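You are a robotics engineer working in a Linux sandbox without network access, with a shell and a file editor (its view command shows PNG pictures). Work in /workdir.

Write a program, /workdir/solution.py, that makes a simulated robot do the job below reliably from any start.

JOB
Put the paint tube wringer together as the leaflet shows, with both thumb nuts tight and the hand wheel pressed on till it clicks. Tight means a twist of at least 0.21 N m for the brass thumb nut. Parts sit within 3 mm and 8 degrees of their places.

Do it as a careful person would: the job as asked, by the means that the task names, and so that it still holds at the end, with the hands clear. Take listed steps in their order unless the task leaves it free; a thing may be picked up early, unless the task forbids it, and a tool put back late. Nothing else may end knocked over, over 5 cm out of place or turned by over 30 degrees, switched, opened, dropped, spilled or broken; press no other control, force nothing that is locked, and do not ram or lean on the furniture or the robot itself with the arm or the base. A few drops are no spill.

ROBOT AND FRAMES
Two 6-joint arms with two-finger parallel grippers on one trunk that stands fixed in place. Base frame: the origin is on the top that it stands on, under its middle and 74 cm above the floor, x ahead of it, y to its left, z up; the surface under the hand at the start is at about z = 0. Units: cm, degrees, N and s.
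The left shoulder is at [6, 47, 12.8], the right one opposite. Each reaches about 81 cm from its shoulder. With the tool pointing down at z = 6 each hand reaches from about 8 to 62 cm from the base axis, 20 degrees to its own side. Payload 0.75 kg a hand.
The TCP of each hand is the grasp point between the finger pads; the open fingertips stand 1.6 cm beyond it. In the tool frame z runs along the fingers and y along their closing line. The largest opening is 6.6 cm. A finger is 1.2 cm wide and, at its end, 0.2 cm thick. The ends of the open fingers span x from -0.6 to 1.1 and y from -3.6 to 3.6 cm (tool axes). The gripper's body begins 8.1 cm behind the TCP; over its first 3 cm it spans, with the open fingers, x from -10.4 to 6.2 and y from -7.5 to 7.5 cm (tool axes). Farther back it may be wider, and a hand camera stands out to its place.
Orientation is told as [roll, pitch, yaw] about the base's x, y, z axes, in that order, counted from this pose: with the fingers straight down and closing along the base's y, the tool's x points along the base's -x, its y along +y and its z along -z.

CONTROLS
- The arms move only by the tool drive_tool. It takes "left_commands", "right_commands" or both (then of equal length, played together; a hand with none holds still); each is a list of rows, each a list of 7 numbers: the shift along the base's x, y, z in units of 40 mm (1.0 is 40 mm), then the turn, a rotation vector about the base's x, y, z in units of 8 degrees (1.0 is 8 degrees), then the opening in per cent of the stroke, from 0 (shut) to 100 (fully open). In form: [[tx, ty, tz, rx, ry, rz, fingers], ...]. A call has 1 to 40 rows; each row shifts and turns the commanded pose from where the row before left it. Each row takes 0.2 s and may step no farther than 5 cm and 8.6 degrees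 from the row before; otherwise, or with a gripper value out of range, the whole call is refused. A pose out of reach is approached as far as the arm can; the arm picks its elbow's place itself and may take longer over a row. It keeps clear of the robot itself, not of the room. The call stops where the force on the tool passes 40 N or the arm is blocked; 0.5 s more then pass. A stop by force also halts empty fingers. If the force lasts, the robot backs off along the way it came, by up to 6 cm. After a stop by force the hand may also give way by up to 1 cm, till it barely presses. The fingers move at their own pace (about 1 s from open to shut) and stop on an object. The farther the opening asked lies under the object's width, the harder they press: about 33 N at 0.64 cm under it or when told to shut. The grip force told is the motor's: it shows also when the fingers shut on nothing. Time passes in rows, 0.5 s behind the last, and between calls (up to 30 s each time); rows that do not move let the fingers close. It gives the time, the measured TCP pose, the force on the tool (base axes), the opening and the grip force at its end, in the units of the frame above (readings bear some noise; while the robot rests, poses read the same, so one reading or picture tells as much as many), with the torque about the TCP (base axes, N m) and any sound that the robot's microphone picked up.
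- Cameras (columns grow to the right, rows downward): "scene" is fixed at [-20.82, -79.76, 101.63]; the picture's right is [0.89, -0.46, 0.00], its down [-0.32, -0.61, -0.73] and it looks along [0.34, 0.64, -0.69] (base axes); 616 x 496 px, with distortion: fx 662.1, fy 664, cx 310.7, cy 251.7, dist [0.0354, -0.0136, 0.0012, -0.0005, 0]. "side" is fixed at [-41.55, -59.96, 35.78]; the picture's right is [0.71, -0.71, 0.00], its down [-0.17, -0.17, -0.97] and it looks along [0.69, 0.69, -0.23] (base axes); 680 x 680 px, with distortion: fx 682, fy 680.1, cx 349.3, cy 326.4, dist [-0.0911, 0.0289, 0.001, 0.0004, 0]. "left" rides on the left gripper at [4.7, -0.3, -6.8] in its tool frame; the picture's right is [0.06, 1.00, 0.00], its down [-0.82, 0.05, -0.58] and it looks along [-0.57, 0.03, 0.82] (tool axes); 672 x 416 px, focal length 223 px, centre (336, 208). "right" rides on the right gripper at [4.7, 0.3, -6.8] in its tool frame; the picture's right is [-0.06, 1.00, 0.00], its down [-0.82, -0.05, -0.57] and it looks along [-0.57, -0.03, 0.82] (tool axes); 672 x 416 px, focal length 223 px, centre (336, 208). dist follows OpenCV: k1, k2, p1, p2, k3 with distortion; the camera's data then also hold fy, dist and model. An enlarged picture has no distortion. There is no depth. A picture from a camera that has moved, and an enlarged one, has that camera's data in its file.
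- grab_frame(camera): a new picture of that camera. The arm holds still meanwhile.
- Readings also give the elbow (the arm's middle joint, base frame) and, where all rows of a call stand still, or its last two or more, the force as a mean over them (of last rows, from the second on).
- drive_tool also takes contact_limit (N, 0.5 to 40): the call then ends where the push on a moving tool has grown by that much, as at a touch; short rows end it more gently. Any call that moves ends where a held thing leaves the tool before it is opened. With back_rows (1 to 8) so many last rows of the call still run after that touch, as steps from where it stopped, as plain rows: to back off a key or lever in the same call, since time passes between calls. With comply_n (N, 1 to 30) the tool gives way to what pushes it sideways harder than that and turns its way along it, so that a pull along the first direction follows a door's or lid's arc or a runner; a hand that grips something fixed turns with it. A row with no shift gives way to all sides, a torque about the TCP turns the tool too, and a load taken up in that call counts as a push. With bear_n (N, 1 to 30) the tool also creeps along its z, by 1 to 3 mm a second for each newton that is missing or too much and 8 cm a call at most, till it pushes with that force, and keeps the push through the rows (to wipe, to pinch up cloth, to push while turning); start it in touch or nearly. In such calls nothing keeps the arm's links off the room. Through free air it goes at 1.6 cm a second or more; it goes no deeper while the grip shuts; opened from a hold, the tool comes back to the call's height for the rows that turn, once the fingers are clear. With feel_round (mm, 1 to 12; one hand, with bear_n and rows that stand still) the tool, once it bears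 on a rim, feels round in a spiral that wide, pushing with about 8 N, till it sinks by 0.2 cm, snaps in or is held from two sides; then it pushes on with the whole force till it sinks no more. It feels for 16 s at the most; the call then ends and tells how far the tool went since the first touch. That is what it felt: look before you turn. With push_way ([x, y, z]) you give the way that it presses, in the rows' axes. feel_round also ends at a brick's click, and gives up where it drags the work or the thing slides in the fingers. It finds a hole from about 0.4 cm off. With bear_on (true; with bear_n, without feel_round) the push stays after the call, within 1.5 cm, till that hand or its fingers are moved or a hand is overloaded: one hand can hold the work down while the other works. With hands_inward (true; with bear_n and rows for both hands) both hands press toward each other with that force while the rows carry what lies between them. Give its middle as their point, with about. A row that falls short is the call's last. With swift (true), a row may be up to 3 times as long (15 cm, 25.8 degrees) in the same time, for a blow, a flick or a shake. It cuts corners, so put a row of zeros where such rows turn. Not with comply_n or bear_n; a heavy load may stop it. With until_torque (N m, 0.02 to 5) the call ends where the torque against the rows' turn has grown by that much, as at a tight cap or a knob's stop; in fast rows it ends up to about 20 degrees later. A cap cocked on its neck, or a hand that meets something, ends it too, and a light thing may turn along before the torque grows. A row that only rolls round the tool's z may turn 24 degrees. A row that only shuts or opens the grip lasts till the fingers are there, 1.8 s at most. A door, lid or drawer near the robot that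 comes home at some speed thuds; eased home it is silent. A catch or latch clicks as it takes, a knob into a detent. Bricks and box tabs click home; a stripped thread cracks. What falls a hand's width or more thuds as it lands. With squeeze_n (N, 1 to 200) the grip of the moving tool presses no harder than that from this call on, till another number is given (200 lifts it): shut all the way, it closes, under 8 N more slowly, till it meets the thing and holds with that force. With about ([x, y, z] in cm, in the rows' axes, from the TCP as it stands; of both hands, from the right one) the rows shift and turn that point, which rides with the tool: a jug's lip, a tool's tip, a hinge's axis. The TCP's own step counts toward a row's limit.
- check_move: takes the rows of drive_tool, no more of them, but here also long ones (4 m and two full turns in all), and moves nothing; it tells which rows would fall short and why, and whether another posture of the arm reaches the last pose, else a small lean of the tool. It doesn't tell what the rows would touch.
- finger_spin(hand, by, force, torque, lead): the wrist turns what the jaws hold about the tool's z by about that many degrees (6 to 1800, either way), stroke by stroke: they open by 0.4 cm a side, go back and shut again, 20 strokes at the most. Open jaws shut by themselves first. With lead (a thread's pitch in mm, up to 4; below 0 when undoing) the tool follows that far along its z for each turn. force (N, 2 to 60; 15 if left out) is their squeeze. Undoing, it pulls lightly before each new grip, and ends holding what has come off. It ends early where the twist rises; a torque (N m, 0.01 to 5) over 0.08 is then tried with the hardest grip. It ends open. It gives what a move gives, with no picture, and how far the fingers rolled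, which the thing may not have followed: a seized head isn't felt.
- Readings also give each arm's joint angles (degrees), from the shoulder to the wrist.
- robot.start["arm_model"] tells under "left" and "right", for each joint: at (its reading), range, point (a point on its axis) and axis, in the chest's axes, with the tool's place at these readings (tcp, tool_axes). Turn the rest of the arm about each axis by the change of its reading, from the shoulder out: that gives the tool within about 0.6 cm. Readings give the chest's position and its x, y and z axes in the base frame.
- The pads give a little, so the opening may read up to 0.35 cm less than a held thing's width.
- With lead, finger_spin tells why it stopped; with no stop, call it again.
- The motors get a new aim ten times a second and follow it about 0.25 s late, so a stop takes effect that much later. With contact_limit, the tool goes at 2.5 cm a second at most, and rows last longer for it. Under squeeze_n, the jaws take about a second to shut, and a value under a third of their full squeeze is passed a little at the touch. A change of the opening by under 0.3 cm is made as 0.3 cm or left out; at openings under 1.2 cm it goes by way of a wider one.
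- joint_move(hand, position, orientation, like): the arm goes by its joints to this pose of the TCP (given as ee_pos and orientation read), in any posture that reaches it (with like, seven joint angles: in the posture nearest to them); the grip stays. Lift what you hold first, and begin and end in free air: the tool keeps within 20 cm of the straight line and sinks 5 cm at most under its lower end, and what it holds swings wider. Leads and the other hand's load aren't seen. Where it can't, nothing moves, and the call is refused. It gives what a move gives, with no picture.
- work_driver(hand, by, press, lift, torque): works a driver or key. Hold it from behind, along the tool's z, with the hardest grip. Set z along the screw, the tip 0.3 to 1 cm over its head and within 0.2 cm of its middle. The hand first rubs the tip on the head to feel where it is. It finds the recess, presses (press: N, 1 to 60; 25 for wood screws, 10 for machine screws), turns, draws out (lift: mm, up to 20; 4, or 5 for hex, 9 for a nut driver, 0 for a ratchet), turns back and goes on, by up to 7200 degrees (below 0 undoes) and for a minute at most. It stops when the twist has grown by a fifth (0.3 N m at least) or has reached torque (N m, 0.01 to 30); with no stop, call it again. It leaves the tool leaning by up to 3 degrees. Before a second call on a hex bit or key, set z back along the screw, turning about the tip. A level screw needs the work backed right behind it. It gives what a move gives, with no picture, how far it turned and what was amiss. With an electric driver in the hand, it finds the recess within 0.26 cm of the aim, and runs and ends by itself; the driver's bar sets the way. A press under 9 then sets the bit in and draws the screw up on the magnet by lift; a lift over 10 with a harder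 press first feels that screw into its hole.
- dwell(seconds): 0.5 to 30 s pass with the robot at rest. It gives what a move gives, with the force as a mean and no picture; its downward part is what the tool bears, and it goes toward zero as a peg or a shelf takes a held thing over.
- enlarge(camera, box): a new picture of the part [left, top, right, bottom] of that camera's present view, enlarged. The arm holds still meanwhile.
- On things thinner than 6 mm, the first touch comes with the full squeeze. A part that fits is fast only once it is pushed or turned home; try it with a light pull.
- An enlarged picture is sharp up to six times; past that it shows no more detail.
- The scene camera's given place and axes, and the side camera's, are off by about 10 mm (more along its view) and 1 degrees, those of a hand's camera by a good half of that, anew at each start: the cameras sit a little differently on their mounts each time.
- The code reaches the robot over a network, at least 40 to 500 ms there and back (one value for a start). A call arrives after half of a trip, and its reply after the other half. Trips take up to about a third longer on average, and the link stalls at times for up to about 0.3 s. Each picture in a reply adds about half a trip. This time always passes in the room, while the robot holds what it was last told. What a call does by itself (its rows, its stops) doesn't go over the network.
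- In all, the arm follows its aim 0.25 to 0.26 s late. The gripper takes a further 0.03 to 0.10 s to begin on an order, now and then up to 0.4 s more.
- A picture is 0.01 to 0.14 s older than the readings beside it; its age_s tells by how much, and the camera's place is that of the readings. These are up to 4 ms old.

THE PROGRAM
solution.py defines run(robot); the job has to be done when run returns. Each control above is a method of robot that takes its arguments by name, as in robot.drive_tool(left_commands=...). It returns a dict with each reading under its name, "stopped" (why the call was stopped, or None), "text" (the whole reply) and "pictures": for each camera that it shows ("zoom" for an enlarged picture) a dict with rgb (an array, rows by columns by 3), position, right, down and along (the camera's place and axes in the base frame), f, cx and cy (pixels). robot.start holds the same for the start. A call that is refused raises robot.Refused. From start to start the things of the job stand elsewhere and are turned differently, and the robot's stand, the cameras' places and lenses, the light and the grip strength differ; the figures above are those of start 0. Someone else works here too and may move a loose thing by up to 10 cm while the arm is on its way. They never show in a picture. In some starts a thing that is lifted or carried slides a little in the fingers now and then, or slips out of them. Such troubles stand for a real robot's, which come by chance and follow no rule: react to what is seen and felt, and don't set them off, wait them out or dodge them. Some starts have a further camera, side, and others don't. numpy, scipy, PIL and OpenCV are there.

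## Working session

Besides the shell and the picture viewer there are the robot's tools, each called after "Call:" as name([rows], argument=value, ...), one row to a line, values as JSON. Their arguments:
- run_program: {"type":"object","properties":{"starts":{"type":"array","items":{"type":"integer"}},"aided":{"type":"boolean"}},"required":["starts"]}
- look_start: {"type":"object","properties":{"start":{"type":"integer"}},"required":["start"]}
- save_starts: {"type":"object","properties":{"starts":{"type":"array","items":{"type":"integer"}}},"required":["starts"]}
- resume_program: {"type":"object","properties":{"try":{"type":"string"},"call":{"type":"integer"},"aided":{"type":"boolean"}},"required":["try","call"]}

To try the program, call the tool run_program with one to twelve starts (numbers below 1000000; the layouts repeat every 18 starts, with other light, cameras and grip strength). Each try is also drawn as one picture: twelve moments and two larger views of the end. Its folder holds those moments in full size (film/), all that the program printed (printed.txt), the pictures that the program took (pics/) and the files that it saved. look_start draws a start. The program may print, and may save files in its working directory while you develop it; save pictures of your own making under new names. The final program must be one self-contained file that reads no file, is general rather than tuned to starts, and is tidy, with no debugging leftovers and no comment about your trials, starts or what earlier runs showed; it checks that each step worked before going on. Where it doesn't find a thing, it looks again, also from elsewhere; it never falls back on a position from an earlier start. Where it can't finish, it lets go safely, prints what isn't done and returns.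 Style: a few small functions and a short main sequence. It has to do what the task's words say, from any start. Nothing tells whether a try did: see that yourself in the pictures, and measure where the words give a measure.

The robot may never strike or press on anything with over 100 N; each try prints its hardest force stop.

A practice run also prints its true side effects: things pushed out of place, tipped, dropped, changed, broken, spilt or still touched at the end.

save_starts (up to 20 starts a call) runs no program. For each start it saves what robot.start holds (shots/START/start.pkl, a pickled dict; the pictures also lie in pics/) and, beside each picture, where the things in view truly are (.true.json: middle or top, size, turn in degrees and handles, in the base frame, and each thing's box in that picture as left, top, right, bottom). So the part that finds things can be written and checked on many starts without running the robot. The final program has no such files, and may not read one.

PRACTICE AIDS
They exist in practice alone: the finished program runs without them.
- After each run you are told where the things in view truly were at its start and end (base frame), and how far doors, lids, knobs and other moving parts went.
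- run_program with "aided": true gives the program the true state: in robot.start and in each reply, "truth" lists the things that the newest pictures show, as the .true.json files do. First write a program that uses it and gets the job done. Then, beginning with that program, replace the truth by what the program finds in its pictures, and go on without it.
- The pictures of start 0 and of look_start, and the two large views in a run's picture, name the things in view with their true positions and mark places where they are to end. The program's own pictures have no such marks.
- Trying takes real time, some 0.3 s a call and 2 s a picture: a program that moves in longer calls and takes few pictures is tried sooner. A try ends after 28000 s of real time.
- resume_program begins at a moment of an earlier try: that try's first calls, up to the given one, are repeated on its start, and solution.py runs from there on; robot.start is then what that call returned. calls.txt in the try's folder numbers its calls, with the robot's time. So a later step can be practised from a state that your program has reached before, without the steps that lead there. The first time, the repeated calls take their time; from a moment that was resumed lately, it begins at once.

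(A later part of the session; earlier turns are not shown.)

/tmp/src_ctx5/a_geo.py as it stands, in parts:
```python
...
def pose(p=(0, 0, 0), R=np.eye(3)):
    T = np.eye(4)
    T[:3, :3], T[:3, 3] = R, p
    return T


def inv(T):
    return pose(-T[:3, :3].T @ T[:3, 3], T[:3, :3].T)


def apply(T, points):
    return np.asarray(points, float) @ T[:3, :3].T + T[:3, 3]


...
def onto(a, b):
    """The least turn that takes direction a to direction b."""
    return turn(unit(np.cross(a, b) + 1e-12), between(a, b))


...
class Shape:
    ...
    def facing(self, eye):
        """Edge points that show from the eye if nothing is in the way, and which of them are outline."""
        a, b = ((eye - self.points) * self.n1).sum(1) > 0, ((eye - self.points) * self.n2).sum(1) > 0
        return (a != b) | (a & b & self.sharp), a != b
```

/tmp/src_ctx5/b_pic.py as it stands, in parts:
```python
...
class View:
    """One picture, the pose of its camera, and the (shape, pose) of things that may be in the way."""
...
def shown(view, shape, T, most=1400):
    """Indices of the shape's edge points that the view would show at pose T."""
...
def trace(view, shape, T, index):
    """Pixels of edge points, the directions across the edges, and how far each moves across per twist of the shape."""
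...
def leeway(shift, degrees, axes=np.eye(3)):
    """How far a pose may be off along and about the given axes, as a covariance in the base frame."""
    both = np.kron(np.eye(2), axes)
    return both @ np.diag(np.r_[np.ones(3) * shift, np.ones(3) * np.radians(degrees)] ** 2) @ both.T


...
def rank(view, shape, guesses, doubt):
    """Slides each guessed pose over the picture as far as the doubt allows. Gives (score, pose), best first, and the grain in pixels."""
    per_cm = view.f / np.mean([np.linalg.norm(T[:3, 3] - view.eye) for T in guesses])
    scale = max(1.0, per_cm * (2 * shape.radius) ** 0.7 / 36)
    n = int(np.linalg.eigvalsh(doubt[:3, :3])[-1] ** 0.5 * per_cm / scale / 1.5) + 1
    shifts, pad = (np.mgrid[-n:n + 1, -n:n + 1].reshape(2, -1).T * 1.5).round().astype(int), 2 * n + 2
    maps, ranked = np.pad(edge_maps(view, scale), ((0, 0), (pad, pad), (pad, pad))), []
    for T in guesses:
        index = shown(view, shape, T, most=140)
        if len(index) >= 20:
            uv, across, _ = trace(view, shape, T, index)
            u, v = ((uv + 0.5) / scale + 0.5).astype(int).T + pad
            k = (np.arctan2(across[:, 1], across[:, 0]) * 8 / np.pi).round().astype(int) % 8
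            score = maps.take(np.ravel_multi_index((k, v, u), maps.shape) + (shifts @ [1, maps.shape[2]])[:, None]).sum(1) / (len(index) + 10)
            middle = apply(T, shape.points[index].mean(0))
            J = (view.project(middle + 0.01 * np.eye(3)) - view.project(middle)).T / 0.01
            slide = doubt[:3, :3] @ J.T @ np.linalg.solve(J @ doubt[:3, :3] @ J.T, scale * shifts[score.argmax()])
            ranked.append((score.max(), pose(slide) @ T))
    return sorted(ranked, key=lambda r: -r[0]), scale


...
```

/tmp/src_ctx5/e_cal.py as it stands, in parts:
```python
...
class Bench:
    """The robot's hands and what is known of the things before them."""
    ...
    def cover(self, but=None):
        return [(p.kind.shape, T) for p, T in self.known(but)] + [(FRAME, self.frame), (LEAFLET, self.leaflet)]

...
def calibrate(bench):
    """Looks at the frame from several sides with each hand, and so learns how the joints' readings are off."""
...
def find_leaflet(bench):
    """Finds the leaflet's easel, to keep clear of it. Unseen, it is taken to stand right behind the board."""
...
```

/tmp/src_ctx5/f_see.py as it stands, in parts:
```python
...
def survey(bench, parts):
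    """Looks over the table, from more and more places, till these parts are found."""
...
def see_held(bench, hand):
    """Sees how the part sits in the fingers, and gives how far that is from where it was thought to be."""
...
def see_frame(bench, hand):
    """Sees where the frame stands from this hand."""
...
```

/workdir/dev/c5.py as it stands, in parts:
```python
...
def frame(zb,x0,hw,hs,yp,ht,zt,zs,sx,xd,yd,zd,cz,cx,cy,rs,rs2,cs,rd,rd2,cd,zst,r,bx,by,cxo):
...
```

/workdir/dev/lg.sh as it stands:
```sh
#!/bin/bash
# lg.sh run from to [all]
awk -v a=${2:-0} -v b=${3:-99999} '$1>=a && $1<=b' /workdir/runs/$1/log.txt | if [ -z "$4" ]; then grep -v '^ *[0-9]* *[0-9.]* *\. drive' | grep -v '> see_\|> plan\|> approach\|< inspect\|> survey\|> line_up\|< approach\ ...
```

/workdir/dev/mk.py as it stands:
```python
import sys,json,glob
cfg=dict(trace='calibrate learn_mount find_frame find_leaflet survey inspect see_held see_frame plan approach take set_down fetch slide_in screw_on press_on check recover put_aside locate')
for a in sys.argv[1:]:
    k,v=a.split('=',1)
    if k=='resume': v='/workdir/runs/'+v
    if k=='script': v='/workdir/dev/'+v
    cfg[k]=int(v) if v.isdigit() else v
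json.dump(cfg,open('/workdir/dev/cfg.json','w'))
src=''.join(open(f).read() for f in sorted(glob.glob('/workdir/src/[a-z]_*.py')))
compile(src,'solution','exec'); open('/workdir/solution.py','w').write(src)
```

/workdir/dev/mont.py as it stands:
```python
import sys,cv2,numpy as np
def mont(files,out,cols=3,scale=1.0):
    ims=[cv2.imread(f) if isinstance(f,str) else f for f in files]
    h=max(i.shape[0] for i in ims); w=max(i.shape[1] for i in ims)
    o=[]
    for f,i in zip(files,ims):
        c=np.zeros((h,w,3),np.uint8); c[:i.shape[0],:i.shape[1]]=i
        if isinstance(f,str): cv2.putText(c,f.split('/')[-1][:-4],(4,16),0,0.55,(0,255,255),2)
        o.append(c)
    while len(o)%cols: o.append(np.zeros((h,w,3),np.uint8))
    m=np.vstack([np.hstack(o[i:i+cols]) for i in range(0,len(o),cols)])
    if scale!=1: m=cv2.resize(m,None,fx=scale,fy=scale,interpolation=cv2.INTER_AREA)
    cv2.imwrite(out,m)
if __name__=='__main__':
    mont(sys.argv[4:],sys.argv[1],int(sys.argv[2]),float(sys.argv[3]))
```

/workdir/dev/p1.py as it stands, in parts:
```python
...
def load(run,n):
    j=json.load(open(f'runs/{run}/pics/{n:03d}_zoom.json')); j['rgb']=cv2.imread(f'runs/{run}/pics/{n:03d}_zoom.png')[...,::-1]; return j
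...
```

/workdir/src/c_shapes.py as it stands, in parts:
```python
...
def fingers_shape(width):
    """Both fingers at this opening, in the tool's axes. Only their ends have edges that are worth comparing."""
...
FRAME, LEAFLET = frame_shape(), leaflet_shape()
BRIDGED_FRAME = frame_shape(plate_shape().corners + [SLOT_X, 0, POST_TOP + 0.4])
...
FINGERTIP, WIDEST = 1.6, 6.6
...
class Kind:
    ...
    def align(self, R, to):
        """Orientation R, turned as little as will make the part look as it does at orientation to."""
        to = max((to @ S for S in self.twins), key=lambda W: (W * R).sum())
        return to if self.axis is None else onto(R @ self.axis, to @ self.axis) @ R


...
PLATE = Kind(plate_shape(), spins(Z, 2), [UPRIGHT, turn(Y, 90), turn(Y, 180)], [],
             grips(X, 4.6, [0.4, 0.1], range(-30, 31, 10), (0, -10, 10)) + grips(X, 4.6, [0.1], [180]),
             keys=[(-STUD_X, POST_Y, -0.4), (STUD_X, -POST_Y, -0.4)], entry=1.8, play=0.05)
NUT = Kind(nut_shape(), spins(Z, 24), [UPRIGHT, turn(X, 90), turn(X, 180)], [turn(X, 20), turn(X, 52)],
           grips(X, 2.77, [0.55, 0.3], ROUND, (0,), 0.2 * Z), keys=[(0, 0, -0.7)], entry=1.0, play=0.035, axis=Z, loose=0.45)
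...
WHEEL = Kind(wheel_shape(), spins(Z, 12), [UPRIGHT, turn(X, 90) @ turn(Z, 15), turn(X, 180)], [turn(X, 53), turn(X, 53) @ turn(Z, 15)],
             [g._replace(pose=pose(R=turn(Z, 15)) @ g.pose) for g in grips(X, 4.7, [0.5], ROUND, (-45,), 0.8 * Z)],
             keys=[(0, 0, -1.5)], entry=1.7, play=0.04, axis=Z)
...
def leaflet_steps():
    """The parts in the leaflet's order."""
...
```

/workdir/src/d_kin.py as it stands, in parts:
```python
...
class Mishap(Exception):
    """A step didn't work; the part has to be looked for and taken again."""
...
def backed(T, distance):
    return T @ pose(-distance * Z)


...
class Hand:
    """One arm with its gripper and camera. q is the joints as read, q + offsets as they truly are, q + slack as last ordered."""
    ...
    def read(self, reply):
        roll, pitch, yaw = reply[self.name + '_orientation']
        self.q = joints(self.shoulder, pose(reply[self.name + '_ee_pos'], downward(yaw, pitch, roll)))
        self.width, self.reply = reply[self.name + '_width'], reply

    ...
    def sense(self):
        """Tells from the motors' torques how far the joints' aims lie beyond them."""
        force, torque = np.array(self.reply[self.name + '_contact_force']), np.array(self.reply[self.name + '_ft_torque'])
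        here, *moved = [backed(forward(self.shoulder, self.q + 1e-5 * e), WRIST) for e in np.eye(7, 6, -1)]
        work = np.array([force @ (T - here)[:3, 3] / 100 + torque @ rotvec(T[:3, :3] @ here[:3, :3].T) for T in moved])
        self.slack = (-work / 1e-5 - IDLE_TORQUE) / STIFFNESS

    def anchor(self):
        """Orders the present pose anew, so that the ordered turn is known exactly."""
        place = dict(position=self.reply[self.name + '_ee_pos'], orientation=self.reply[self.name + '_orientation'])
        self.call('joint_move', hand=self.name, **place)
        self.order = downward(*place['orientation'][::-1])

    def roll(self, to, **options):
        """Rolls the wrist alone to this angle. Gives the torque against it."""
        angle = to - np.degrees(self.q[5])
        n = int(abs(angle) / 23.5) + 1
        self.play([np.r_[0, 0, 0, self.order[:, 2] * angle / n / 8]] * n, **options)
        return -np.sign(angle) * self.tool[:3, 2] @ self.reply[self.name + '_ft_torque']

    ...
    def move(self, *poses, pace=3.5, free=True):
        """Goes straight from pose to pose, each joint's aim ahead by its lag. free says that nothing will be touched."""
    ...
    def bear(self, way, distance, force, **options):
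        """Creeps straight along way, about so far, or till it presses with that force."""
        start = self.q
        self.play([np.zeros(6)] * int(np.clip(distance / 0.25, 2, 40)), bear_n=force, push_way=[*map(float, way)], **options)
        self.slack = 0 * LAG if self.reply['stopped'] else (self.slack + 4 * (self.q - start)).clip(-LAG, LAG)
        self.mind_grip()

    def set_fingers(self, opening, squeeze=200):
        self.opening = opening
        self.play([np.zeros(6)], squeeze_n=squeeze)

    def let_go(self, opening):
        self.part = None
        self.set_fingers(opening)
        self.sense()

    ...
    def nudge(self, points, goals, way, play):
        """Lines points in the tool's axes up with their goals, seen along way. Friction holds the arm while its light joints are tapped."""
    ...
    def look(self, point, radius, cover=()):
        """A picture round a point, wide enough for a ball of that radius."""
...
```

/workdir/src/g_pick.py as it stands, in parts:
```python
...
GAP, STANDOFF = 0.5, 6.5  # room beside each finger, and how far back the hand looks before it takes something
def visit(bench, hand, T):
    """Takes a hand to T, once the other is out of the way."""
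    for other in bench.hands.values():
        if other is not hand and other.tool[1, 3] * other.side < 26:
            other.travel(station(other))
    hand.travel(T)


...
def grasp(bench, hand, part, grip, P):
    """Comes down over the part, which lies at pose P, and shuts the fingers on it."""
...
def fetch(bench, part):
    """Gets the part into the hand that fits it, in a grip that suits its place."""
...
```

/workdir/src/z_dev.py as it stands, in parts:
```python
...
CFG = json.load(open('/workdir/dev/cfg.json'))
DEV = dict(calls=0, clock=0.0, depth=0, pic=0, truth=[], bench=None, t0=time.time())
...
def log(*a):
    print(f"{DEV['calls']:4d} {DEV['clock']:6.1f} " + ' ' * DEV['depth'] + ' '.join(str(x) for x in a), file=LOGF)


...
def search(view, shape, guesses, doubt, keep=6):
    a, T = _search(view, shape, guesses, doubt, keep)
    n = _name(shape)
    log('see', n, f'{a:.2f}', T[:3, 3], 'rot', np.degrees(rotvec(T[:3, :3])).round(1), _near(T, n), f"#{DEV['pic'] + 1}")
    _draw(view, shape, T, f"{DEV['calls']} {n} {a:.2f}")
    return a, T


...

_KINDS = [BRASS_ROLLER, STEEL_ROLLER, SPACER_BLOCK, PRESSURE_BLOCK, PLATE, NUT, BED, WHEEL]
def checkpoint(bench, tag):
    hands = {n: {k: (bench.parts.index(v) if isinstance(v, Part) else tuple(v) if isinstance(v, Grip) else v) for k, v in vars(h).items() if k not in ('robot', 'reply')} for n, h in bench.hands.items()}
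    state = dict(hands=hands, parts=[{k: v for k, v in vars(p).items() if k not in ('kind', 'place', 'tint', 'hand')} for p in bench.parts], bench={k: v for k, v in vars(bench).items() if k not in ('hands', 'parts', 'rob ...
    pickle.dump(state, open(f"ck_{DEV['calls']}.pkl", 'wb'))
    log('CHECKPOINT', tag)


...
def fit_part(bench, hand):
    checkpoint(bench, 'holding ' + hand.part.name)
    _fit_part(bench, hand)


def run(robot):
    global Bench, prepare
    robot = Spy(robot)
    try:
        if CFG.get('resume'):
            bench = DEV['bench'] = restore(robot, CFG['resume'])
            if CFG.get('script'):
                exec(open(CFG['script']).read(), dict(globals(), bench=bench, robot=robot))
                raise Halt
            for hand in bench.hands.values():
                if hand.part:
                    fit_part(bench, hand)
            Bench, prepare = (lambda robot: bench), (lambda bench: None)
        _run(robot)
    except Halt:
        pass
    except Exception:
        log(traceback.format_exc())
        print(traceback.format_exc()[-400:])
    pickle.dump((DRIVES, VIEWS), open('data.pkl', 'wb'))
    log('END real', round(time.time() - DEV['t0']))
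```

```bash
cd /workdir && cat dev/lib.py | head -40; cat > dev/vis.py <<'EOF'
import glob,pickle,sys
src=''.join(open(f).read() for f in sorted(glob.glob('/workdir/src/[a-y]_*.py')))
exec(src)
np.set_printoptions(precision=2,suppress=True,linewidth=200)
st=pickle.load(open('/workdir/runs/022_start2/ck_262.pkl','rb'))
mount=st['hands']['left']['mount']
parts=leaflet_steps()
def info(part,grip,short,aside,fitted):
    way=Y if part.kind is WHEEL else -Z
    P=pose(-short*way+np.array(aside,float))@part.place
    tool=P@grip.pose; cam=tool@mount
    pic=dict(rgb=np.zeros((416,672,3),np.uint8),f=223,cx=336,cy=208)
    br=any(p.kind is PLATE for p in fitted)
    shape=BRIDGED_FRAME if br else FRAME
    v=View(pic,cam,[(fingers_shape(round(grip.width,1)),tool),(part.kind.shape,P)]+[(p.kind.shape,p.place) for p in fitted if p.kind is not PLATE])
    idx=shown(v,shape,np.eye(4),most=99999); tot=shape.facing(v.eye)[0].sum()
    uv,ac,J=trace(v,shape,np.eye(4),idx)
    H=60/len(idx)*J.T@J/0.75**2+np.linalg.inv(leeway((0.8,0.8,0.3),1))
    C=np.linalg.inv(H)
    out=[]
    for k in apply(part.place,part.kind.keys):
        A=np.c_[np.eye(3),-np.cross(np.eye(3),k).T*-1]
        A=np.c_[np.eye(3),np.array([np.cross(e,k) for e in np.eye(3)]).T]
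        out.append(np.sqrt(np.diag(A@C@A.T))*10)
    return len(idx),tot,np.max(out,0)
for i in (0,1,2,3,4,6,7,9,10):
    part=parts[i]
    gs=[g for g in part.kind.grips if g.final and g.cost==0]
    if part.kind is WHEEL: mount=st['hands']['right']['mount']
    for g in gs:
        for short in (2.5,0.6):
          for aside in ([(0,0,0)]+[(-4,0,0),(-5.5,0,0),(4,0,0),(5.5,0,0),(0,0,3)]*(i==6 and short>1)):
            print(part.name,(part.place@g.pose)[:3,0],short,aside,*info(part,g,part.kind.entry+short,aside,parts[:i]))
EOF
python3 dev/vis.py
```

```text
import sys,glob,pickle,json,time
sys.path.insert(0,'/workdir/dev')
LOG=[]
for _f in sorted(glob.glob('/workdir/src/[a-y]_*.py')): exec(compile(open(_f).read(),_f,'exec'))
from mont import mont
np.set_printoptions(precision=2,suppress=True,linewidth=250)
def draw(view,items,scale=1,im=None,text=None):
    if im is None: im=cv2.resize(view.rgb[...,::-1],None,fx=scale,fy=scale,interpolation=cv2.INTER_CUBIC)
    for k,(shape,T) in enumerate(items):
        idx=shown(view,shape,T,most=5000)
        for u in view.project(apply(T,shape.points[idx])):
            u=(u+.5)*scale-.5
            cv2.circle(im,(int(round(u[0]*8)),int(round(u[1]*8))),6,[(255,0,255),(0,0,255),(255,128,0),(0,200,255)][k%4],-1,cv2.LINE_AA,3)
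    if text: cv2.putText(im,text,(4,22),0,0.8,(0,255,255),2)
    return im
def campose(s):
    R=np.c_[s['right'],s['down'],s['along']]; u,_,v=np.linalg.svd(R)
    return pose(s['position'],u@v)
ST=[1,3,4,6,7,8,9,10,14,17]
def shots(st): return pickle.load(open(f'/workdir/runs/012_start{st}/log.pkl','rb'))[1]
def truth(st):
    T={}
    for f in sorted(glob.glob(f'/workdir/shots/{st}/pics/*.true.json')):
        for t in json.load(open(f))['things']:
            T[(t['name'],tuple(t['centre']))]=t
    return list(T.values())
brass roller [0. 1. 0.] 2.5 (0, 0, 0) 493 1201 [0.15 0.15 0.33]
brass roller [0. 1. 0.] 0.6 (0, 0, 0) 532 1199 [0.12 0.13 0.25]
brass roller [ 0. -1.  0.] 2.5 (0, 0, 0) 512 1195 [0.16 0.11 0.31]
brass roller [ 0. -1.  0.] 0.6 (0, 0, 0) 545 1191 [0.13 0.13 0.26]
white spacer block [-1.  0.  0.] 2.5 (0, 0, 0) 1015 1475 [0.19 0.12 0.28]
white spacer block [-1.  0.  0.] 0.6 (0, 0, 0) 968 1467 [0.17 0.11 0.23]
white spacer block [1. 0. 0.] 2.5 (0, 0, 0) 936 1368 [0.2  0.09 0.29]
white spacer block [1. 0. 0.] 0.6 (0, 0, 0) 870 1365 [0.18 0.08 0.22]
white spacer block [-1.  0.  0.] 2.5 (0, 0, 0) 1040 1478 [0.17 0.09 0.29]
white spacer block [-1.  0.  0.] 0.6 (0, 0, 0) 968 1473 [0.16 0.08 0.23]
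white spacer block [1. 0. 0.] 2.5 (0, 0, 0) 826 1376 [0.21 0.11 0.26]
white spacer block [1. 0. 0.] 0.6 (0, 0, 0) 803 1371 [0.18 0.1  0.21]
steel roller [0. 1. 0.] 2.5 (0, 0, 0) 491 1201 [0.16 0.09 0.33]
steel roller [0. 1. 0.] 0.6 (0, 0, 0) 530 1199 [0.12 0.08 0.25]
steel roller [ 0. -1.  0.] 2.5 (0, 0, 0) 510 1195 [0.16 0.07 0.31]
steel roller [ 0. -1.  0.] 0.6 (0, 0, 0) 543 1191 [0.12 0.08 0.26]
red pressure block [-1.  0.  0.] 2.5 (0, 0, 0) 895 1475 [0.2  0.13 0.27]
red pressure block [-1.  0.  0.] 0.6 (0, 0, 0) 816 1467 [0.17 0.1  0.22]
red pressure block [1. 0. 0.] 2.5 (0, 0, 0) 818 1368 [0.18 0.09 0.28]
red pressure block [1. 0. 0.] 0.6 (0, 0, 0) 764 1365 [0.16 0.08 0.21]
bridge plate [0. 1. 0.] 2.5 (0, 0, 0) 183 1202 [0.77 1.4  1.85]
bridge plate [0. 1. 0.] 2.5 (-4, 0, 0) 156 1384 [0.35 0.1  0.7 ]
bridge plate [0. 1. 0.] 2.5 (-5.5, 0, 0) 182 1381 [0.35 0.06 0.51]
bridge plate [0. 1. 0.] 2.5 (4, 0, 0) 333 1382 [0.44 0.12 1.07]
bridge plate [0. 1. 0.] 2.5 (5.5, 0, 0) 422 1281 [0.28 0.08 0.55]
bridge plate [0. 1. 0.] 2.5 (0, 0, 3) 139 1208 [0.92 1.59 2.47]
bridge plate [0. 1. 0.] 0.6 (0, 0, 0) 194 1201 [0.7  0.96 1.32]
bridge plate [ 0. -1.  0.] 2.5 (0, 0, 0) 94 1199 [2.37 2.27 3.11]
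bridge plate [ 0. -1.  0.] 2.5 (-4, 0, 0) 206 1379 [0.59 0.12 1.24]
bridge plate [ 0. -1.  0.] 2.5 (-5.5, 0, 0) 283 1379 [0.26 0.07 0.54]
bridge plate [ 0. -1.  0.] 2.5 (4, 0, 0) 308 1274 [0.31 0.13 0.57]
bridge plate [ 0. -1.  0.] 2.5 (5.5, 0, 0) 389 1271 [0.32 0.08 0.53]Traceback (most recent call last):
  File "/workdir/dev/vis.py", line 33, in <module>
    print(part.name,(part.place@g.pose)[:3,0],short,aside,*info(part,g,part.kind.entry+short,aside,parts[:i]))
                                                           ~~~~^^^^^^^^^^^^^^^^^^^^^^^^^^^^^^^^^^^^^^^^^^^^^^
  File "/workdir/dev/vis.py", line 18, in info
    H=60/len(idx)*J.T@J/0.75**2+np.linalg.inv(leeway((0.8,0.8,0.3),1))
      ~~^~~~~~~~~
ZeroDivisionError: division by zero
```

```bash
cd /workdir && sed -i 's/H=60\/len(idx)/H=60\/max(len(idx),1)/; s/for i in (0,1,2,3,4,6,7,9,10)/for i in (6,7,8,9,10)/; s/\[(-4,0,0),(-5.5,0,0),(4,0,0),(5.5,0,0),(0,0,3)\]/[(-7,0,0),(-8.5,0,0),(7,0,0),(0,6,0),(0,-6,0),(0,9,0),(0,-9,0)]/' dev/vis.py && python3 dev/vis.py 2>&1 | grep -v Warn
```

```text
bridge plate [0. 1. 0.] 2.5 (0, 0, 0) 183 1202 [0.77 1.4  1.85]
bridge plate [0. 1. 0.] 2.5 (-7, 0, 0) 254 1382 [0.32 0.08 0.63]
bridge plate [0. 1. 0.] 2.5 (-8.5, 0, 0) 316 1281 [0.51 0.08 0.65]
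bridge plate [0. 1. 0.] 2.5 (7, 0, 0) 520 1279 [0.34 0.07 0.58]
bridge plate [0. 1. 0.] 2.5 (0, 6, 0) 126 1235 [0.57 0.95 0.79]
bridge plate [0. 1. 0.] 2.5 (0, -6, 0) 126 1349 [0.81 1.08 2.07]
bridge plate [0. 1. 0.] 2.5 (0, 9, 0) 242 1233 [0.65 1.26 0.92]
bridge plate [0. 1. 0.] 2.5 (0, -9, 0) 64 1201 [1.64 1.61 2.03]
bridge plate [0. 1. 0.] 0.6 (0, 0, 0) 194 1201 [0.7  0.96 1.32]
bridge plate [ 0. -1.  0.] 2.5 (0, 0, 0) 94 1199 [2.37 2.27 3.11]
bridge plate [ 0. -1.  0.] 2.5 (-7, 0, 0) 321 1380 [0.3  0.07 0.53]
bridge plate [ 0. -1.  0.] 2.5 (-8.5, 0, 0) 379 1377 [0.35 0.07 0.53]
bridge plate [ 0. -1.  0.] 2.5 (7, 0, 0) 429 1271 [0.32 0.08 0.57]
bridge plate [ 0. -1.  0.] 2.5 (0, 6, 0) 78 1360 [0.91 1.64 2.44]
bridge plate [ 0. -1.  0.] 2.5 (0, -6, 0) 106 1230 [0.33 1.7  1.25]
bridge plate [ 0. -1.  0.] 2.5 (0, 9, 0) 60 1201 [0.83 1.74 2.35]
bridge plate [ 0. -1.  0.] 2.5 (0, -9, 0) 223 1224 [0.4  1.46 0.96]
bridge plate [ 0. -1.  0.] 0.6 (0, 0, 0) 106 1195 [2.46 1.84 3.09]
thumb nut [0. 1. 0.] 2.5 (0, 0, 0) 402 1530 [0.12 0.31 0.37]
thumb nut [0. 1. 0.] 0.6 (0, 0, 0) 351 1509 [0.13 0.73 0.32]
thumb nut [ 0. -1.  0.] 2.5 (0, 0, 0) 545 1448 [0.16 0.17 0.37]
thumb nut [ 0. -1.  0.] 0.6 (0, 0, 0) 496 1447 [0.16 0.15 0.31]
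thumb nut [0. 1. 0.] 2.5 (0, 0, 0) 472 1452 [0.16 0.16 0.39]
thumb nut [0. 1. 0.] 0.6 (0, 0, 0) 458 1450 [0.17 0.15 0.32]
thumb nut [ 0. -1.  0.] 2.5 (0, 0, 0) 335 1526 [0.12 0.31 0.41]
thumb nut [ 0. -1.  0.] 0.6 (0, 0, 0) 294 1502 [0.13 0.65 0.33]
tube bed [-0.97  0.   -0.26] 2.5 (0, 0, 0) 357 1578 [0.28 0.12 0.15]
tube bed [-0.97  0.   -0.26] 0.6 (0, 0, 0) 355 1576 [0.28 0.13 0.12]
tube bed [0.97 0.   0.26] 2.5 (0, 0, 0) 433 1711 [0.13 0.18 0.34]
tube bed [0.97 0.   0.26] 0.6 (0, 0, 0) 442 1709 [0.11 0.17 0.23]
hand wheel [-0.    0.71  0.71] 2.5 (0, 0, 0) 234 1495 [0.09 0.26 0.23]
hand wheel [-0.    0.71  0.71] 0.6 (0, 0, 0) 265 1495 [0.07 0.2  0.23]
hand wheel [ 0.   -0.71 -0.71] 2.5 (0, 0, 0) 261 1383 [0.11 0.71 0.14]
hand wheel [ 0.   -0.71 -0.71] 0.6 (0, 0, 0) 283 1384 [0.1  0.54 0.13]
```

```bash
cd /workdir && sed -i 's/if len(index) >= 20:/if len(index) >= 14:/' src/b_pic.py && cat > src/h_fit.py <<'EOF'


# ---------------------------------------------------------------- fitting the parts

TIGHT = 0.37  # N m at the wrist: the 0.21 asked for, with the wrist's friction and a reserve


def way_in(bench, part):
    return bench.frame[:3, 1] if part.kind is WHEEL else -bench.frame[:3, 2]


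def goal(bench, hand, short=0.0):
    """The tool's pose with the held part this far short of its place."""
    home = bench.frame @ hand.part.place
    R = hand.part.kind.align(home[:3, :3] @ hand.grip.pose[:3, :3] @ hand.held[:3, :3], home[:3, :3])
    return pose(home[:3, 3] - short * way_in(bench, hand.part), R) @ inv(hand.held)


def shortfall(bench, part, T):
    """How far a part at pose T still has to go."""
    return (bench.frame @ part.place - T)[:3, 3] @ way_in(bench, part)


def line_up(bench, hand):
    """Brings the held part just short of where it meets the frame, and in line with its place."""
    kind = hand.part.kind
    if kind is PLATE:  # it hides the frame, which has to be seen from beside it
        hand.move(pose(-7 * bench.frame[:3, 0]) @ goal(bench, hand, kind.entry + 2.5), pace=2)
        see_frame(bench, hand)
    for short in (2.5, 0.6):
        hand.move(goal(bench, hand, kind.entry + short), pace=1.2)
        see_held(bench, hand)
        if kind is not PLATE:
            see_frame(bench, hand)
    hand.nudge(apply(hand.held, kind.keys), apply(goal(bench, hand) @ hand.held, kind.keys), way_in(bench, hand.part), kind.play)


def creep_in(bench, hand):
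    """Lets the held part creep toward its place till it gets no farther. Tells whether it is in."""
    part = hand.part
    left = shortfall(bench, part, hand.tool @ hand.held)
    for _ in range(4):
        hand.bear(way_in(bench, part), left + 2, 5)
        before, left = left, shortfall(bench, part, hand.tool @ hand.held)
        if left < part.kind.loose + 0.2 or before - left < 0.15:
            break
    if part.kind.loose:
        see_held(bench, hand)
        see_frame(bench, hand)
    return shortfall(bench, part, hand.tool @ hand.held) < part.kind.loose + 0.35


def slide_in(bench, hand):
    """Puts the held part into its place. Where it sticks, it feels for the way in, or draws back and begins anew."""
    part = hand.part
    for _ in range(4):
        line_up(bench, hand)
        if creep_in(bench, hand):
            return
        hand.bear(way_in(bench, part), 0, 9, feel_round=4)
        if creep_in(bench, hand):
            return
        hand.bear(-way_in(bench, part), part.kind.entry + 3 - shortfall(bench, part, hand.tool @ hand.held), 5)
    raise Mishap('it will not go in')


def see_in_place(bench, hand, part):
    """The part's pose if it shows in its place or on its way in, else None."""
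    see_frame(bench, hand)
    kind, home = part.kind, bench.frame @ part.place
    view = hand.look(home[:3, 3], kind.shape.radius + 1.5, bench.cover(part))
    guesses = [pose(-short * way_in(bench, part)) @ home for short in np.arange(0, kind.entry + 0.1, 0.3)]
    agrees, T = search(view, kind.shape, guesses, leeway(0.2, 3))
    return T if agrees > 0.5 else None


def fit_part(bench, hand):
    """Puts the held part in, lets go and looks. A part that has stuck on its way is taken again."""
    part, grip = hand.part, hand.grip
    visit(bench, hand, goal(bench, hand, part.kind.entry + 4))
    for _ in range(3):
        slide_in(bench, hand)
        hand.let_go(min(grip.width + GAP * (1 + 2 * bool(part.kind.loose)), WIDEST))
        hand.move(backed(hand.tool, 6), pace=1.2)
        T = see_in_place(bench, hand, part)
        if T is None:
            raise Mishap('it does not show in its place')
        if shortfall(bench, part, T) < part.kind.loose + 0.3:
            part.fitted = True
            return
        grasp(bench, hand, part, grip, T)
    raise Mishap('it does not stay in its place')


def reach_nut(bench, hand, nut):
    """Winds the wrist back and brings the open fingers down round a nut on its stud. Gives how high it stands."""
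    hand.anchor()
    hand.roll(-160)
    hand.sense()
    down, seat = way_in(bench, nut), bench.frame @ nut.place
    view = hand.look(seat[:3, 3], 2.5, bench.cover(nut))
    agrees, T = search(view, NUT.shape, [pose(-short * down) @ seat for short in (0, 0.3, 0.6)], leeway((0.5, 0.5, 0.15), 1))
    if agrees < 0.45:
        raise Mishap('it does not show on its stud')
    high = shortfall(bench, nut, T)
    T = pose(T[:3, 3] + (high - FINGERTIP - 0.05) * down, onto(hand.tool[:3, 2], down) @ hand.tool[:3, :3]) @ pose(-0.25 * X)
    for _ in range(4):
        hand.move(T, pace=1.2)
        if (abs(inv(T) @ hand.tool)[:3, 3] < (0.25, 0.5, 0.25)).all():
            break
    return high


def tighten(bench, nut):
    """Runs a nut down its stud with a light grip, stroke by stroke, then draws it tight with a hard one."""
    hand, snug = bench.hands[nut.hand], False
    for _ in range(20):
        high = reach_nut(bench, hand, nut)
        if snug and high < 0.3:
            hand.set_fingers(0)
            tight, snug = any(hand.roll(np.degrees(hand.q[5]) + 3) > TIGHT for _ in range(10)), False
        else:
            hand.set_fingers(0, squeeze=15)
            hand.roll(160, until_torque=0.15)
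            tight, snug = False, bool(hand.reply['stopped']) or high < 0
        hand.let_go(4.4)
        hand.move(backed(hand.tool, 3), pace=2)
        if tight:
            return
    raise Mishap('it does not get tight')


def press_home(bench, wheel):
    raise Halt
EOF
cat > src/m_main.py <<'EOF'


# ---------------------------------------------------------------- the job

def prepare(bench):
    calibrate(bench)
    find_leaflet(bench)
    survey(bench, bench.parts)


def assemble(bench, part):
    fit_part(bench, fetch(bench, part))
    if part.kind is NUT:
        tighten(bench, part)


def run(robot):
    bench = Bench(robot)
    prepare(bench)
    for part in bench.parts:
        assemble(bench, part)
EOF
python3 - <<'EOF'
def sub(f, a, b, n=1):
    s=open(f).read(); assert a in s, (f,a); open(f,'w').write(s.replace(a,b,n))
sub('/workdir/src/z_dev.py', """    checkpoint(bench, 'holding ' + hand.part.name)
""", """    checkpoint(bench, 'holding ' + hand.part.name)
    if bench.parts.index(hand.part) >= CFG.get('hold', 99):
        raise Halt
""")
sub('/workdir/src/z_dev.py', """                if hand.part:
                    fit_part(bench, hand)
""", """                if hand.part:
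                    part = hand.part
                    fit_part(bench, hand)
                    if part.kind is NUT:
                        tighten(bench, part)
""")
sub('/workdir/src/z_dev.py', """_KINDS = [""", """_roll = Hand.roll
def _rolled(self, to, **k):
    t = _roll(self, to, **k)
    log('roll', round(to), '->', round(np.degrees(self.q[5])), f'tq {t:.2f} w {self.width}', 'stop' * bool(self.reply['stopped']), [(t['centre'], t.get('yaw')) for t in DEV['truth'] if 'nut' in t['name'] and t['centre'][2] > 5 or 'frame' in t['name']])
    return t
Hand.roll = _rolled

_KINDS = [""")
sub('/workdir/dev/mk.py', "approach take set_down fetch slide_in screw_on press_on check recover put_aside locate", "approach grasp set_down fetch slide_in creep_in see_in_place reach_nut tighten press_home recover put_aside")
EOF
python3 dev/mk.py resume=022_start2/ck_262.pkl hold=10
```

```text
(no output)
```

Call:
resume_program(try="022_start2", call=262, aided=true)

```text
start 2: the program ran to its end; ended at 737 s after 84 calls; force stops 0; side effects: none; picture: runs/032_start2/film.png
truly, at the start (base frame, cm): brass roller middle [20.0, 23.2, 2.4], turned -56.0 degrees; steel roller middle [26.5, 24.0, 2.4], turned -58.0 degrees; white spacer block middle [28.2, -10.9, 1.3], turned 5.0 degrees; red pressure block middle [22.3, -33.0, 0.7], turned -173.0 degrees; white spacer block middle [24.3, 15.7, 1.3], turned 107.0 degrees; red pressure block middle [7.2, -23.2, 0.7], turned -146.0 degrees; bridge plate middle [34.5, 24.0, 1.8], turned -90.0 degrees; tube bed middle [37.8, 11.4, 3.0], turned -95.0 degrees; brass thumb nut middle [6.7, -7.9, 0.7], turned -59.0 degrees; brass thumb nut middle [25.7, -28.0, 0.8], turned -71.0 degrees; hand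 wheel middle [36.2, -20.3, 2.1], turned -85.0 degrees; wringer frame middle [24.0, 4.0, 6.5], turned -90.0 degrees; wringer board middle [28.0, 4.0, 1.3], turned -90.0 degrees; wringer leaflet middle [54.3, 2.4, 13.3], turned -84.0 degrees; saucer leaflet middle [57.9, 51.5, 13.3], turned -90.0 degrees
truly, at the end (base frame, cm): brass roller middle [26.1, 3.6, 5.8], turned 2.0 degrees; steel roller middle [26.0, 4.3, 8.4], turned 2.0 degrees; white spacer block middle [25.9, 8.9, 7.1], turned 92.0 degrees; red pressure block middle [25.9, 8.8, 9.7], turned -88.0 degrees; white spacer block middle [26.2, -0.2, 7.1], turned -88.0 degrees; red pressure block middle [26.2, -0.2, 9.7], turned 92.0 degrees; bridge plate middle [26.0, 4.4, 10.9], turned -88.0 degrees; tube bed middle [37.8, 11.4, 3.0], turned -95.0 degrees; brass thumb nut middle [27.7, -0.1, 12.0], turned 169.0 degrees; brass thumb nut middle [25.7, -28.0, 0.8], turned -71.0 degrees; hand wheel middle [36.2, -20.3, 2.1], turned -85.0 degrees; wringer frame middle [24.0, 4.3, 6.5], turned -88.0 degrees; wringer board middle [28.0, 4.0, 1.3], turned -90.0 degrees; wringer leaflet middle [54.3, 2.4, 13.3], turned -84.0 degrees
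", line 1228, in assemble
    fit_part(bench, fetch(bench, part))
                    ~~~~~^^^^^^^^^^^^^
  File "solution.py", line 1324, in g
    log('>', name, *[_show(x) for x in a])
                     ~~~~~^^^
  File "solution.py", line 1313, in _show
    if isinstance(x, Bench): return ''
       ~~~~~~~~~~^^^^^^^^^^
TypeError: isinstance() arg 2 must be a type, a tuple of types, or a union
```

```bash
cd /workdir && sed -i "s/    if isinstance(x, Bench): return ''/    if type(x).__name__ == 'Bench': return ''/" src/z_dev.py && grep -E 'nudge|bear [0-9]|> fetch|> set_down|!|END|roll|< reach|< see_in|< creep|CHECK' runs/032_start2/log.txt | sed 's/  */ /g' | cut -c1-190; python3 dev/mk.py resume=032_start2/ck_346.pkl hold=10
```

```text
 262 0.0 CHECKPOINT holding thumb nut
 272 611.5 nudge [ 0.06 0.11 -0. ] -> [-0.02 0. -0. ] 3 calls
 273 614.8 bear 5 [0.02 0.02 1.31] [ 0.2 0.4 -0. ] -> [ 0.08 -0.13 0.55] [-0.9 -0.1 -0. ] F [6.02, -12.74, 7.28] 
 275 614.8 < creep_in True cpu 0.4
 279 619.0 < see_in_place [27.47 -0.19 12.58] cpu 0.8
 281 623.3 roll -160 -> -160 tq -0.01 w 4.32 [([27.4, -0.4, 12.6], -133.0), ([23.9, 4.1, 6.5], -90.0)]
 286 630.0 < reach_nut 0.64 cpu 0.4
 288 635.4 roll 160 -> 159 tq 0.04 w 2.66 [([27.4, -0.4, 12.5], -91.0), ([23.9, 4.1, 6.5], -90.0)]
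 292 642.5 roll -160 -> -159 tq 0.02 w 4.35 [([27.4, -0.4, 12.5], -91.0), ([23.9, 4.1, 6.5], -90.0)]
 294 644.6 < reach_nut 0.60 cpu 0.5
 296 650.5 roll 160 -> 159 tq 0.04 w 2.66 [([27.5, -0.2, 12.5], -61.0), ([24.0, 4.2, 6.5], -89.0)]
 300 657.5 roll -160 -> -159 tq -0.01 w 4.35 [([27.6, -0.3, 12.4], -61.0), ([24.0, 4.2, 6.5], -89.0)]
 302 659.8 < reach_nut 0.50 cpu 0.4
 304 664.9 roll 160 -> 159 tq 0.09 w 2.66 [([27.5, -0.3, 12.3], -28.0), ([24.0, 4.2, 6.5], -89.0)]
 308 671.8 roll -160 -> -159 tq 0.00 w 4.38 [([27.5, -0.3, 12.3], -28.0), ([24.0, 4.2, 6.5], -89.0)]
 310 674.0 < reach_nut 0.40 cpu 0.4
 312 680.2 roll 160 -> 159 tq 0.02 w 2.72 [([27.5, -0.3, 12.2], 13.0), ([23.9, 4.2, 6.5], -89.0)]
 316 687.1 roll -160 -> -159 tq 0.00 w 4.42 [([27.5, -0.3, 12.2], 12.0), ([23.9, 4.2, 6.5], -89.0)]
 318 689.4 < reach_nut 0.31 cpu 0.4
 320 694.7 roll 160 -> 159 tq 0.06 w 2.66 [([27.7, -0.1, 12.2], 60.0), ([24.1, 4.3, 6.5], -88.0)]
 324 701.6 roll -160 -> -159 tq -0.02 w 4.35 [([27.7, -0.1, 12.2], 60.0), ([24.1, 4.3, 6.5], -88.0)]
 326 703.7 < reach_nut 0.22 cpu 0.4
 328 709.0 roll 160 -> 159 tq 0.02 w 2.72 [([27.7, -0.1, 12.1], 99.0), ([24.1, 4.3, 6.5], -88.0)]
 332 716.0 roll -160 -> -159 tq -0.02 w 4.42 [([27.7, -0.1, 12.1], 99.0), ([24.1, 4.3, 6.5], -88.0)]
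 334 718.4 < reach_nut 0.16 cpu 0.5
 336 723.9 roll 160 -> 139 tq -0.19 w 2.69 stop [([27.7, -0.1, 12.0], 170.0), ([24.0, 4.3, 6.5], -88.0)]
 340 730.6 roll -160 -> -160 tq 0.02 w 4.35 [([27.7, -0.1, 12.0], 170.0), ([24.0, 4.3, 6.5], -88.0)]
 342 732.7 < reach_nut 0.05 cpu 0.4
 344 734.8 roll -157 -> -158 tq 0.37 w 2.62 [([27.7, -0.1, 12.0], 169.0), ([24.0, 4.3, 6.5], -88.0)]
 346 737.3 CHECKPOINT before thumb nut
 346 737.3 END real 300
```

Call:
resume_program(try="032_start2", call=346, aided=true)

```text
start 2: the program ran to its end; ended at 1021 s after 147 calls; force stops 0; side effects: wringer wheel is still touched; picture: runs/033_start2/film.png
truly, at the start (base frame, cm): brass roller middle [20.0, 23.2, 2.4], turned -56.0 degrees; steel roller middle [26.5, 24.0, 2.4], turned -58.0 degrees; white spacer block middle [28.2, -10.9, 1.3], turned 5.0 degrees; red pressure block middle [22.3, -33.0, 0.7], turned -173.0 degrees; white spacer block middle [24.3, 15.7, 1.3], turned 107.0 degrees; red pressure block middle [7.2, -23.2, 0.7], turned -146.0 degrees; bridge plate middle [34.5, 24.0, 1.8], turned -90.0 degrees; tube bed middle [37.8, 11.4, 3.0], turned -95.0 degrees; brass thumb nut middle [6.7, -7.9, 0.7], turned -59.0 degrees; brass thumb nut middle [25.7, -28.0, 0.8], turned -71.0 degrees; hand wheel middle [36.2, -20.3, 2.1], turned -85.0 degrees; wringer frame middle [24.0, 4.0, 6.5], turned -90.0 degrees; wringer board middle [28.0, 4.0, 1.3], turned -90.0 degrees; wringer leaflet middle [54.3, 2.4, 13.3], turned -84.0 degrees; saucer leaflet middle [57.9, 51.5, 13.3], turned -90.0 degrees
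truly, at the end (base frame, cm): brass roller middle [26.3, 4.3, 5.8], turned 6.0 degrees; steel roller middle [26.1, 5.0, 8.4], turned 6.0 degrees; white spacer block middle [25.7, 9.6, 7.1], turned 96.0 degrees; red pressure block middle [25.6, 9.6, 9.7], turned -84.0 degrees; bridge plate middle [26.1, 5.2, 10.9], turned -84.0 degrees; tube bed middle [20.8, 4.4, 4.4], turned -84.0 degrees; brass thumb nut middle [28.2, 0.8, 12.0], turned 174.0 degrees; brass thumb nut middle [24.2, 9.4, 12.0], turned -45.0 degrees; hand wheel middle [36.5, -20.2, 6.1], turned -84.0 degrees; wringer board middle [27.9, 4.1, 1.3], turned -90.0 degrees; wringer leaflet middle [54.3, 2.4, 13.3], turned -84.0 degrees; wringer frame middle [24.2, 4.9, 6.5], turned -84.0 degrees; saucer leaflet middle [57.9, 51.5, 13.3], turned -90.0 degrees
```

```bash
cd /workdir && grep -E 'nudge|bear [0-9]|> fetch|> set_down|!|END|roll|< reach|< see_in|< creep|CHECK|< plan' runs/033_start2/log.txt | sed 's/  */ /g; s/(\[2[78].[0-9], -\?0.[0-9], 12.0\], [0-9.]*), //' | cut -c1-170; dev/lg.sh 032_start2 342 346 all | grep drive
```

```text
 346 0.0 CHECKPOINT before thumb nut
 346 0.0 > fetch thumb nut
 346 0.0 < plan (right,grip(w2.77 z[ 0. 0.5 -0.87] p[ 0. -0.65 1.33] False),[ 25.91 -27.65 0.64],[12. -6. 0.7]) cpu 2.7
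 353 765.0 nudge [-0.1 0.19 0.13] -> [-0.08 0.08 0.06] 1 calls
 357 769.0 > set_down right [12. -6. 0.7]
 363 780.1 < plan (left,grip(w2.77 z[ 0. 0. -1.] p[0. 0. 1.25] True),[12.24 -6.06 0.71],None) cpu 1.6
 372 804.6 CHECKPOINT holding thumb nut
 382 817.5 nudge [ 0.18 -0.09 0. ] -> [ 0.02 -0.01 0. ] 3 calls
 383 820.9 bear 5 [-0.03 0.02 1.53] [-0.1 -0. -0. ] -> [ 0.09 -0.07 0.62] [-0.9 -0.6 0. ] F [1.73, -1.91, 5.77] 
 385 820.9 < creep_in True cpu 0.4
 389 824.9 < see_in_place [24.39 9.05 12.57] cpu 0.7
 391 829.2 roll -160 -> -159 tq -0.00 w 4.29 [([24.4, 8.8, 12.6], -31.0), ([24.0, 4.3, 6.5], -88.0)]
 394 833.4 < reach_nut 0.72 cpu 0.5
 396 839.0 roll 160 -> 159 tq 0.04 w 2.72 [([24.4, 8.8, 12.5], 8.0), ([24.0, 4.3, 6.5], -88.0)]
 400 845.9 roll -160 -> -159 tq -0.01 w 4.42 [([24.4, 8.8, 12.5], 8.0), ([24.0, 4.3, 6.5], -88.0)]
 404 850.8 < reach_nut 0.61 cpu 0.5
 406 857.3 roll 160 -> 159 tq 0.05 w 2.66 [([24.3, 9.1, 12.4], 60.0), ([24.2, 4.6, 6.5], -86.0)]
 410 864.4 roll -160 -> -159 tq -0.00 w 4.35 [([24.3, 9.1, 12.4], 60.0), ([24.2, 4.6, 6.5], -86.0)]
 412 866.8 < reach_nut 0.52 cpu 0.5
 414 871.9 roll 160 -> 159 tq 0.05 w 2.66 [([24.3, 9.1, 12.3], 92.0), ([24.2, 4.6, 6.5], -86.0)]
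 418 878.9 roll -160 -> -159 tq 0.02 w 4.35 [([24.3, 9.1, 12.3], 91.0), ([24.2, 4.6, 6.5], -86.0)]
 421 882.5 < reach_nut 0.45 cpu 0.5
 423 887.6 roll 160 -> 159 tq 0.05 w 2.66 [([24.3, 9.2, 12.2], 123.0), ([24.2, 4.7, 6.5], -85.0)]
 427 894.5 roll -160 -> -159 tq 0.01 w 4.35 [([24.3, 9.2, 12.2], 122.0), ([24.2, 4.7, 6.5], -85.0)]
 429 896.8 < reach_nut 0.33 cpu 0.4
 431 902.9 roll 160 -> 159 tq 0.05 w 2.66 [([24.2, 9.4, 12.1], 152.0), ([24.2, 4.9, 6.5], -84.0)]
 435 910.4 roll -160 -> -160 tq 0.07 w 4.35 [([24.2, 9.4, 12.1], 151.0), ([24.2, 4.9, 6.5], -84.0)]
 437 912.4 < reach_nut 0.27 cpu 0.4
 439 918.2 roll 160 -> 159 tq 0.02 w 2.72 [([24.2, 9.4, 12.1], -167.0), ([24.2, 4.9, 6.5], -84.0)]
 443 925.4 roll -160 -> -160 tq -0.01 w 4.42 [([24.2, 9.4, 12.1], -168.0), ([24.2, 4.9, 6.5], -84.0)]
 445 927.6 < reach_nut 0.18 cpu 0.4
 447 933.0 roll 160 -> 87 tq -0.02 w 2.59 stop [([24.2, 9.4, 12.0], -45.0), ([24.2, 4.9, 6.5], -84.0)]
 451 939.5 roll -160 -> -160 tq 0.03 w 4.42 [([24.2, 9.4, 12.0], -45.0), ([24.2, 4.9, 6.5], -84.0)]
 453 941.8 < reach_nut 0.14 cpu 0.4
 455 943.9 roll -157 -> -158 tq 0.13 w 2.62 [([24.2, 9.4, 12.0], -45.0), ([24.2, 4.9, 6.5], -84.0)]
 456 944.8 roll -155 -> -155 tq 0.29 w 2.62 [([24.2, 9.4, 12.0], -45.0), ([24.2, 4.9, 6.5], -84.0)]
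 457 945.6 roll -152 -> -153 tq 0.42 w 2.62 [([24.2, 9.4, 12.0], -45.0), ([24.2, 4.9, 6.5], -84.0)]
 459 948.2 CHECKPOINT before tube bed
 459 948.2 > fetch tube bed
 459 948.2 < plan (left,grip(w5.6 z[ 0.26 0. -0.97] p[-0.41 0. 2.45] True),[38.1 11.41 2.97],None) cpu 0.1
 467 962.5 CHECKPOINT holding tube bed
 475 972.6 nudge [-0.08 -0.1 -0. -0.09 -0.1 -0. ] -> [-0.03 0.01 -0. -0.05 0.01 -0. ] 1 calls
 476 976.3 bear 5 [0.01 0.01 1.91] [-0.2 -0.2 -0.3] -> [ 0.05 -0.38 1.38] [-1.5 -0.6 -0.9] F [-0.25, -2.82, 7.26] 
 477 979.5 bear 5 [ 0.05 -0.38 1.38] [-1.5 -0.6 -0.9] -> [ 0.07 -0.36 1.39] [-1.4 -0.6 -0.8] F [-0.35, -1.88, 8.39] 
 477 979.5 < creep_in False cpu 0.0
 478 988.6 bear 9 {'feel_round': 4} [ 0.07 -0.36 1.39] [-1.4 -0.6 -0.8] -> [-0.1 -0.01 0.09] [-2.3 -1.3 -0.3] F [0.27, -2.45, 10.33] it sank and bears again, or is held f
 479 990.8 bear 5 [-0.1 -0.01 0.09] [-2.3 -1.3 -0.3] -> [-0. -0.1 0.04] [-2.6 -1.6 -0.6] F [-0.33, 0.34, 7.95] 
 479 990.8 < creep_in True cpu 0.0
 483 994.2 < see_in_place [20.85 4.7 4.33] cpu 0.7
 483 994.2 CHECKPOINT before hand wheel
 483 994.2 > fetch hand wheel
 483 994.2 < plan (right,grip(w4.7 z[ 0.18 -0.68 -0.71] p[-0.2 0.75 1.58] True),[ 36.4 -20.04 2.11],None) cpu 0.3
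 489 1015.7 nudge [ 0.2 0.11 -0.03] -> [0. 0.03 0.02] 1 calls
 493 1020.6 CHECKPOINT holding hand wheel
 493 1020.6 END real 844
 342 732.7 . drive_ l 4 [27.62 0.41 13.44] w 4.35 F [ 9.3 -16.7 2.1] tq [0.16, 0.15, -0.04] 
 343 734.0 . drive_ l 1 {'squeeze_n': 200} [27.52 0.43 13.48] w 2.62 F [ 3.6 -11. -0.1] tq [0.18, 0.21, 0.05] 
 344 734.8 . drive_ l 1 [27.53 0.43 13.48] w 2.62 F [ 6.9 -15.5 4.1] tq [0.16, 0.21, 0.37] 
 345 735.9 . drive_ l 1 {'squeeze_n': 200} [27.66 0.49 13.45] w 4.42 F [ 4.6 -10.6 1.5] tq [0.02, 0.08, 0.01] 
 346 737.3 . drive_ l 4 [27.66 0.41 17.15] w 4.42 F [-0.6 4. -6. ] tq [-0.21, -0.12, 0.06] 
```

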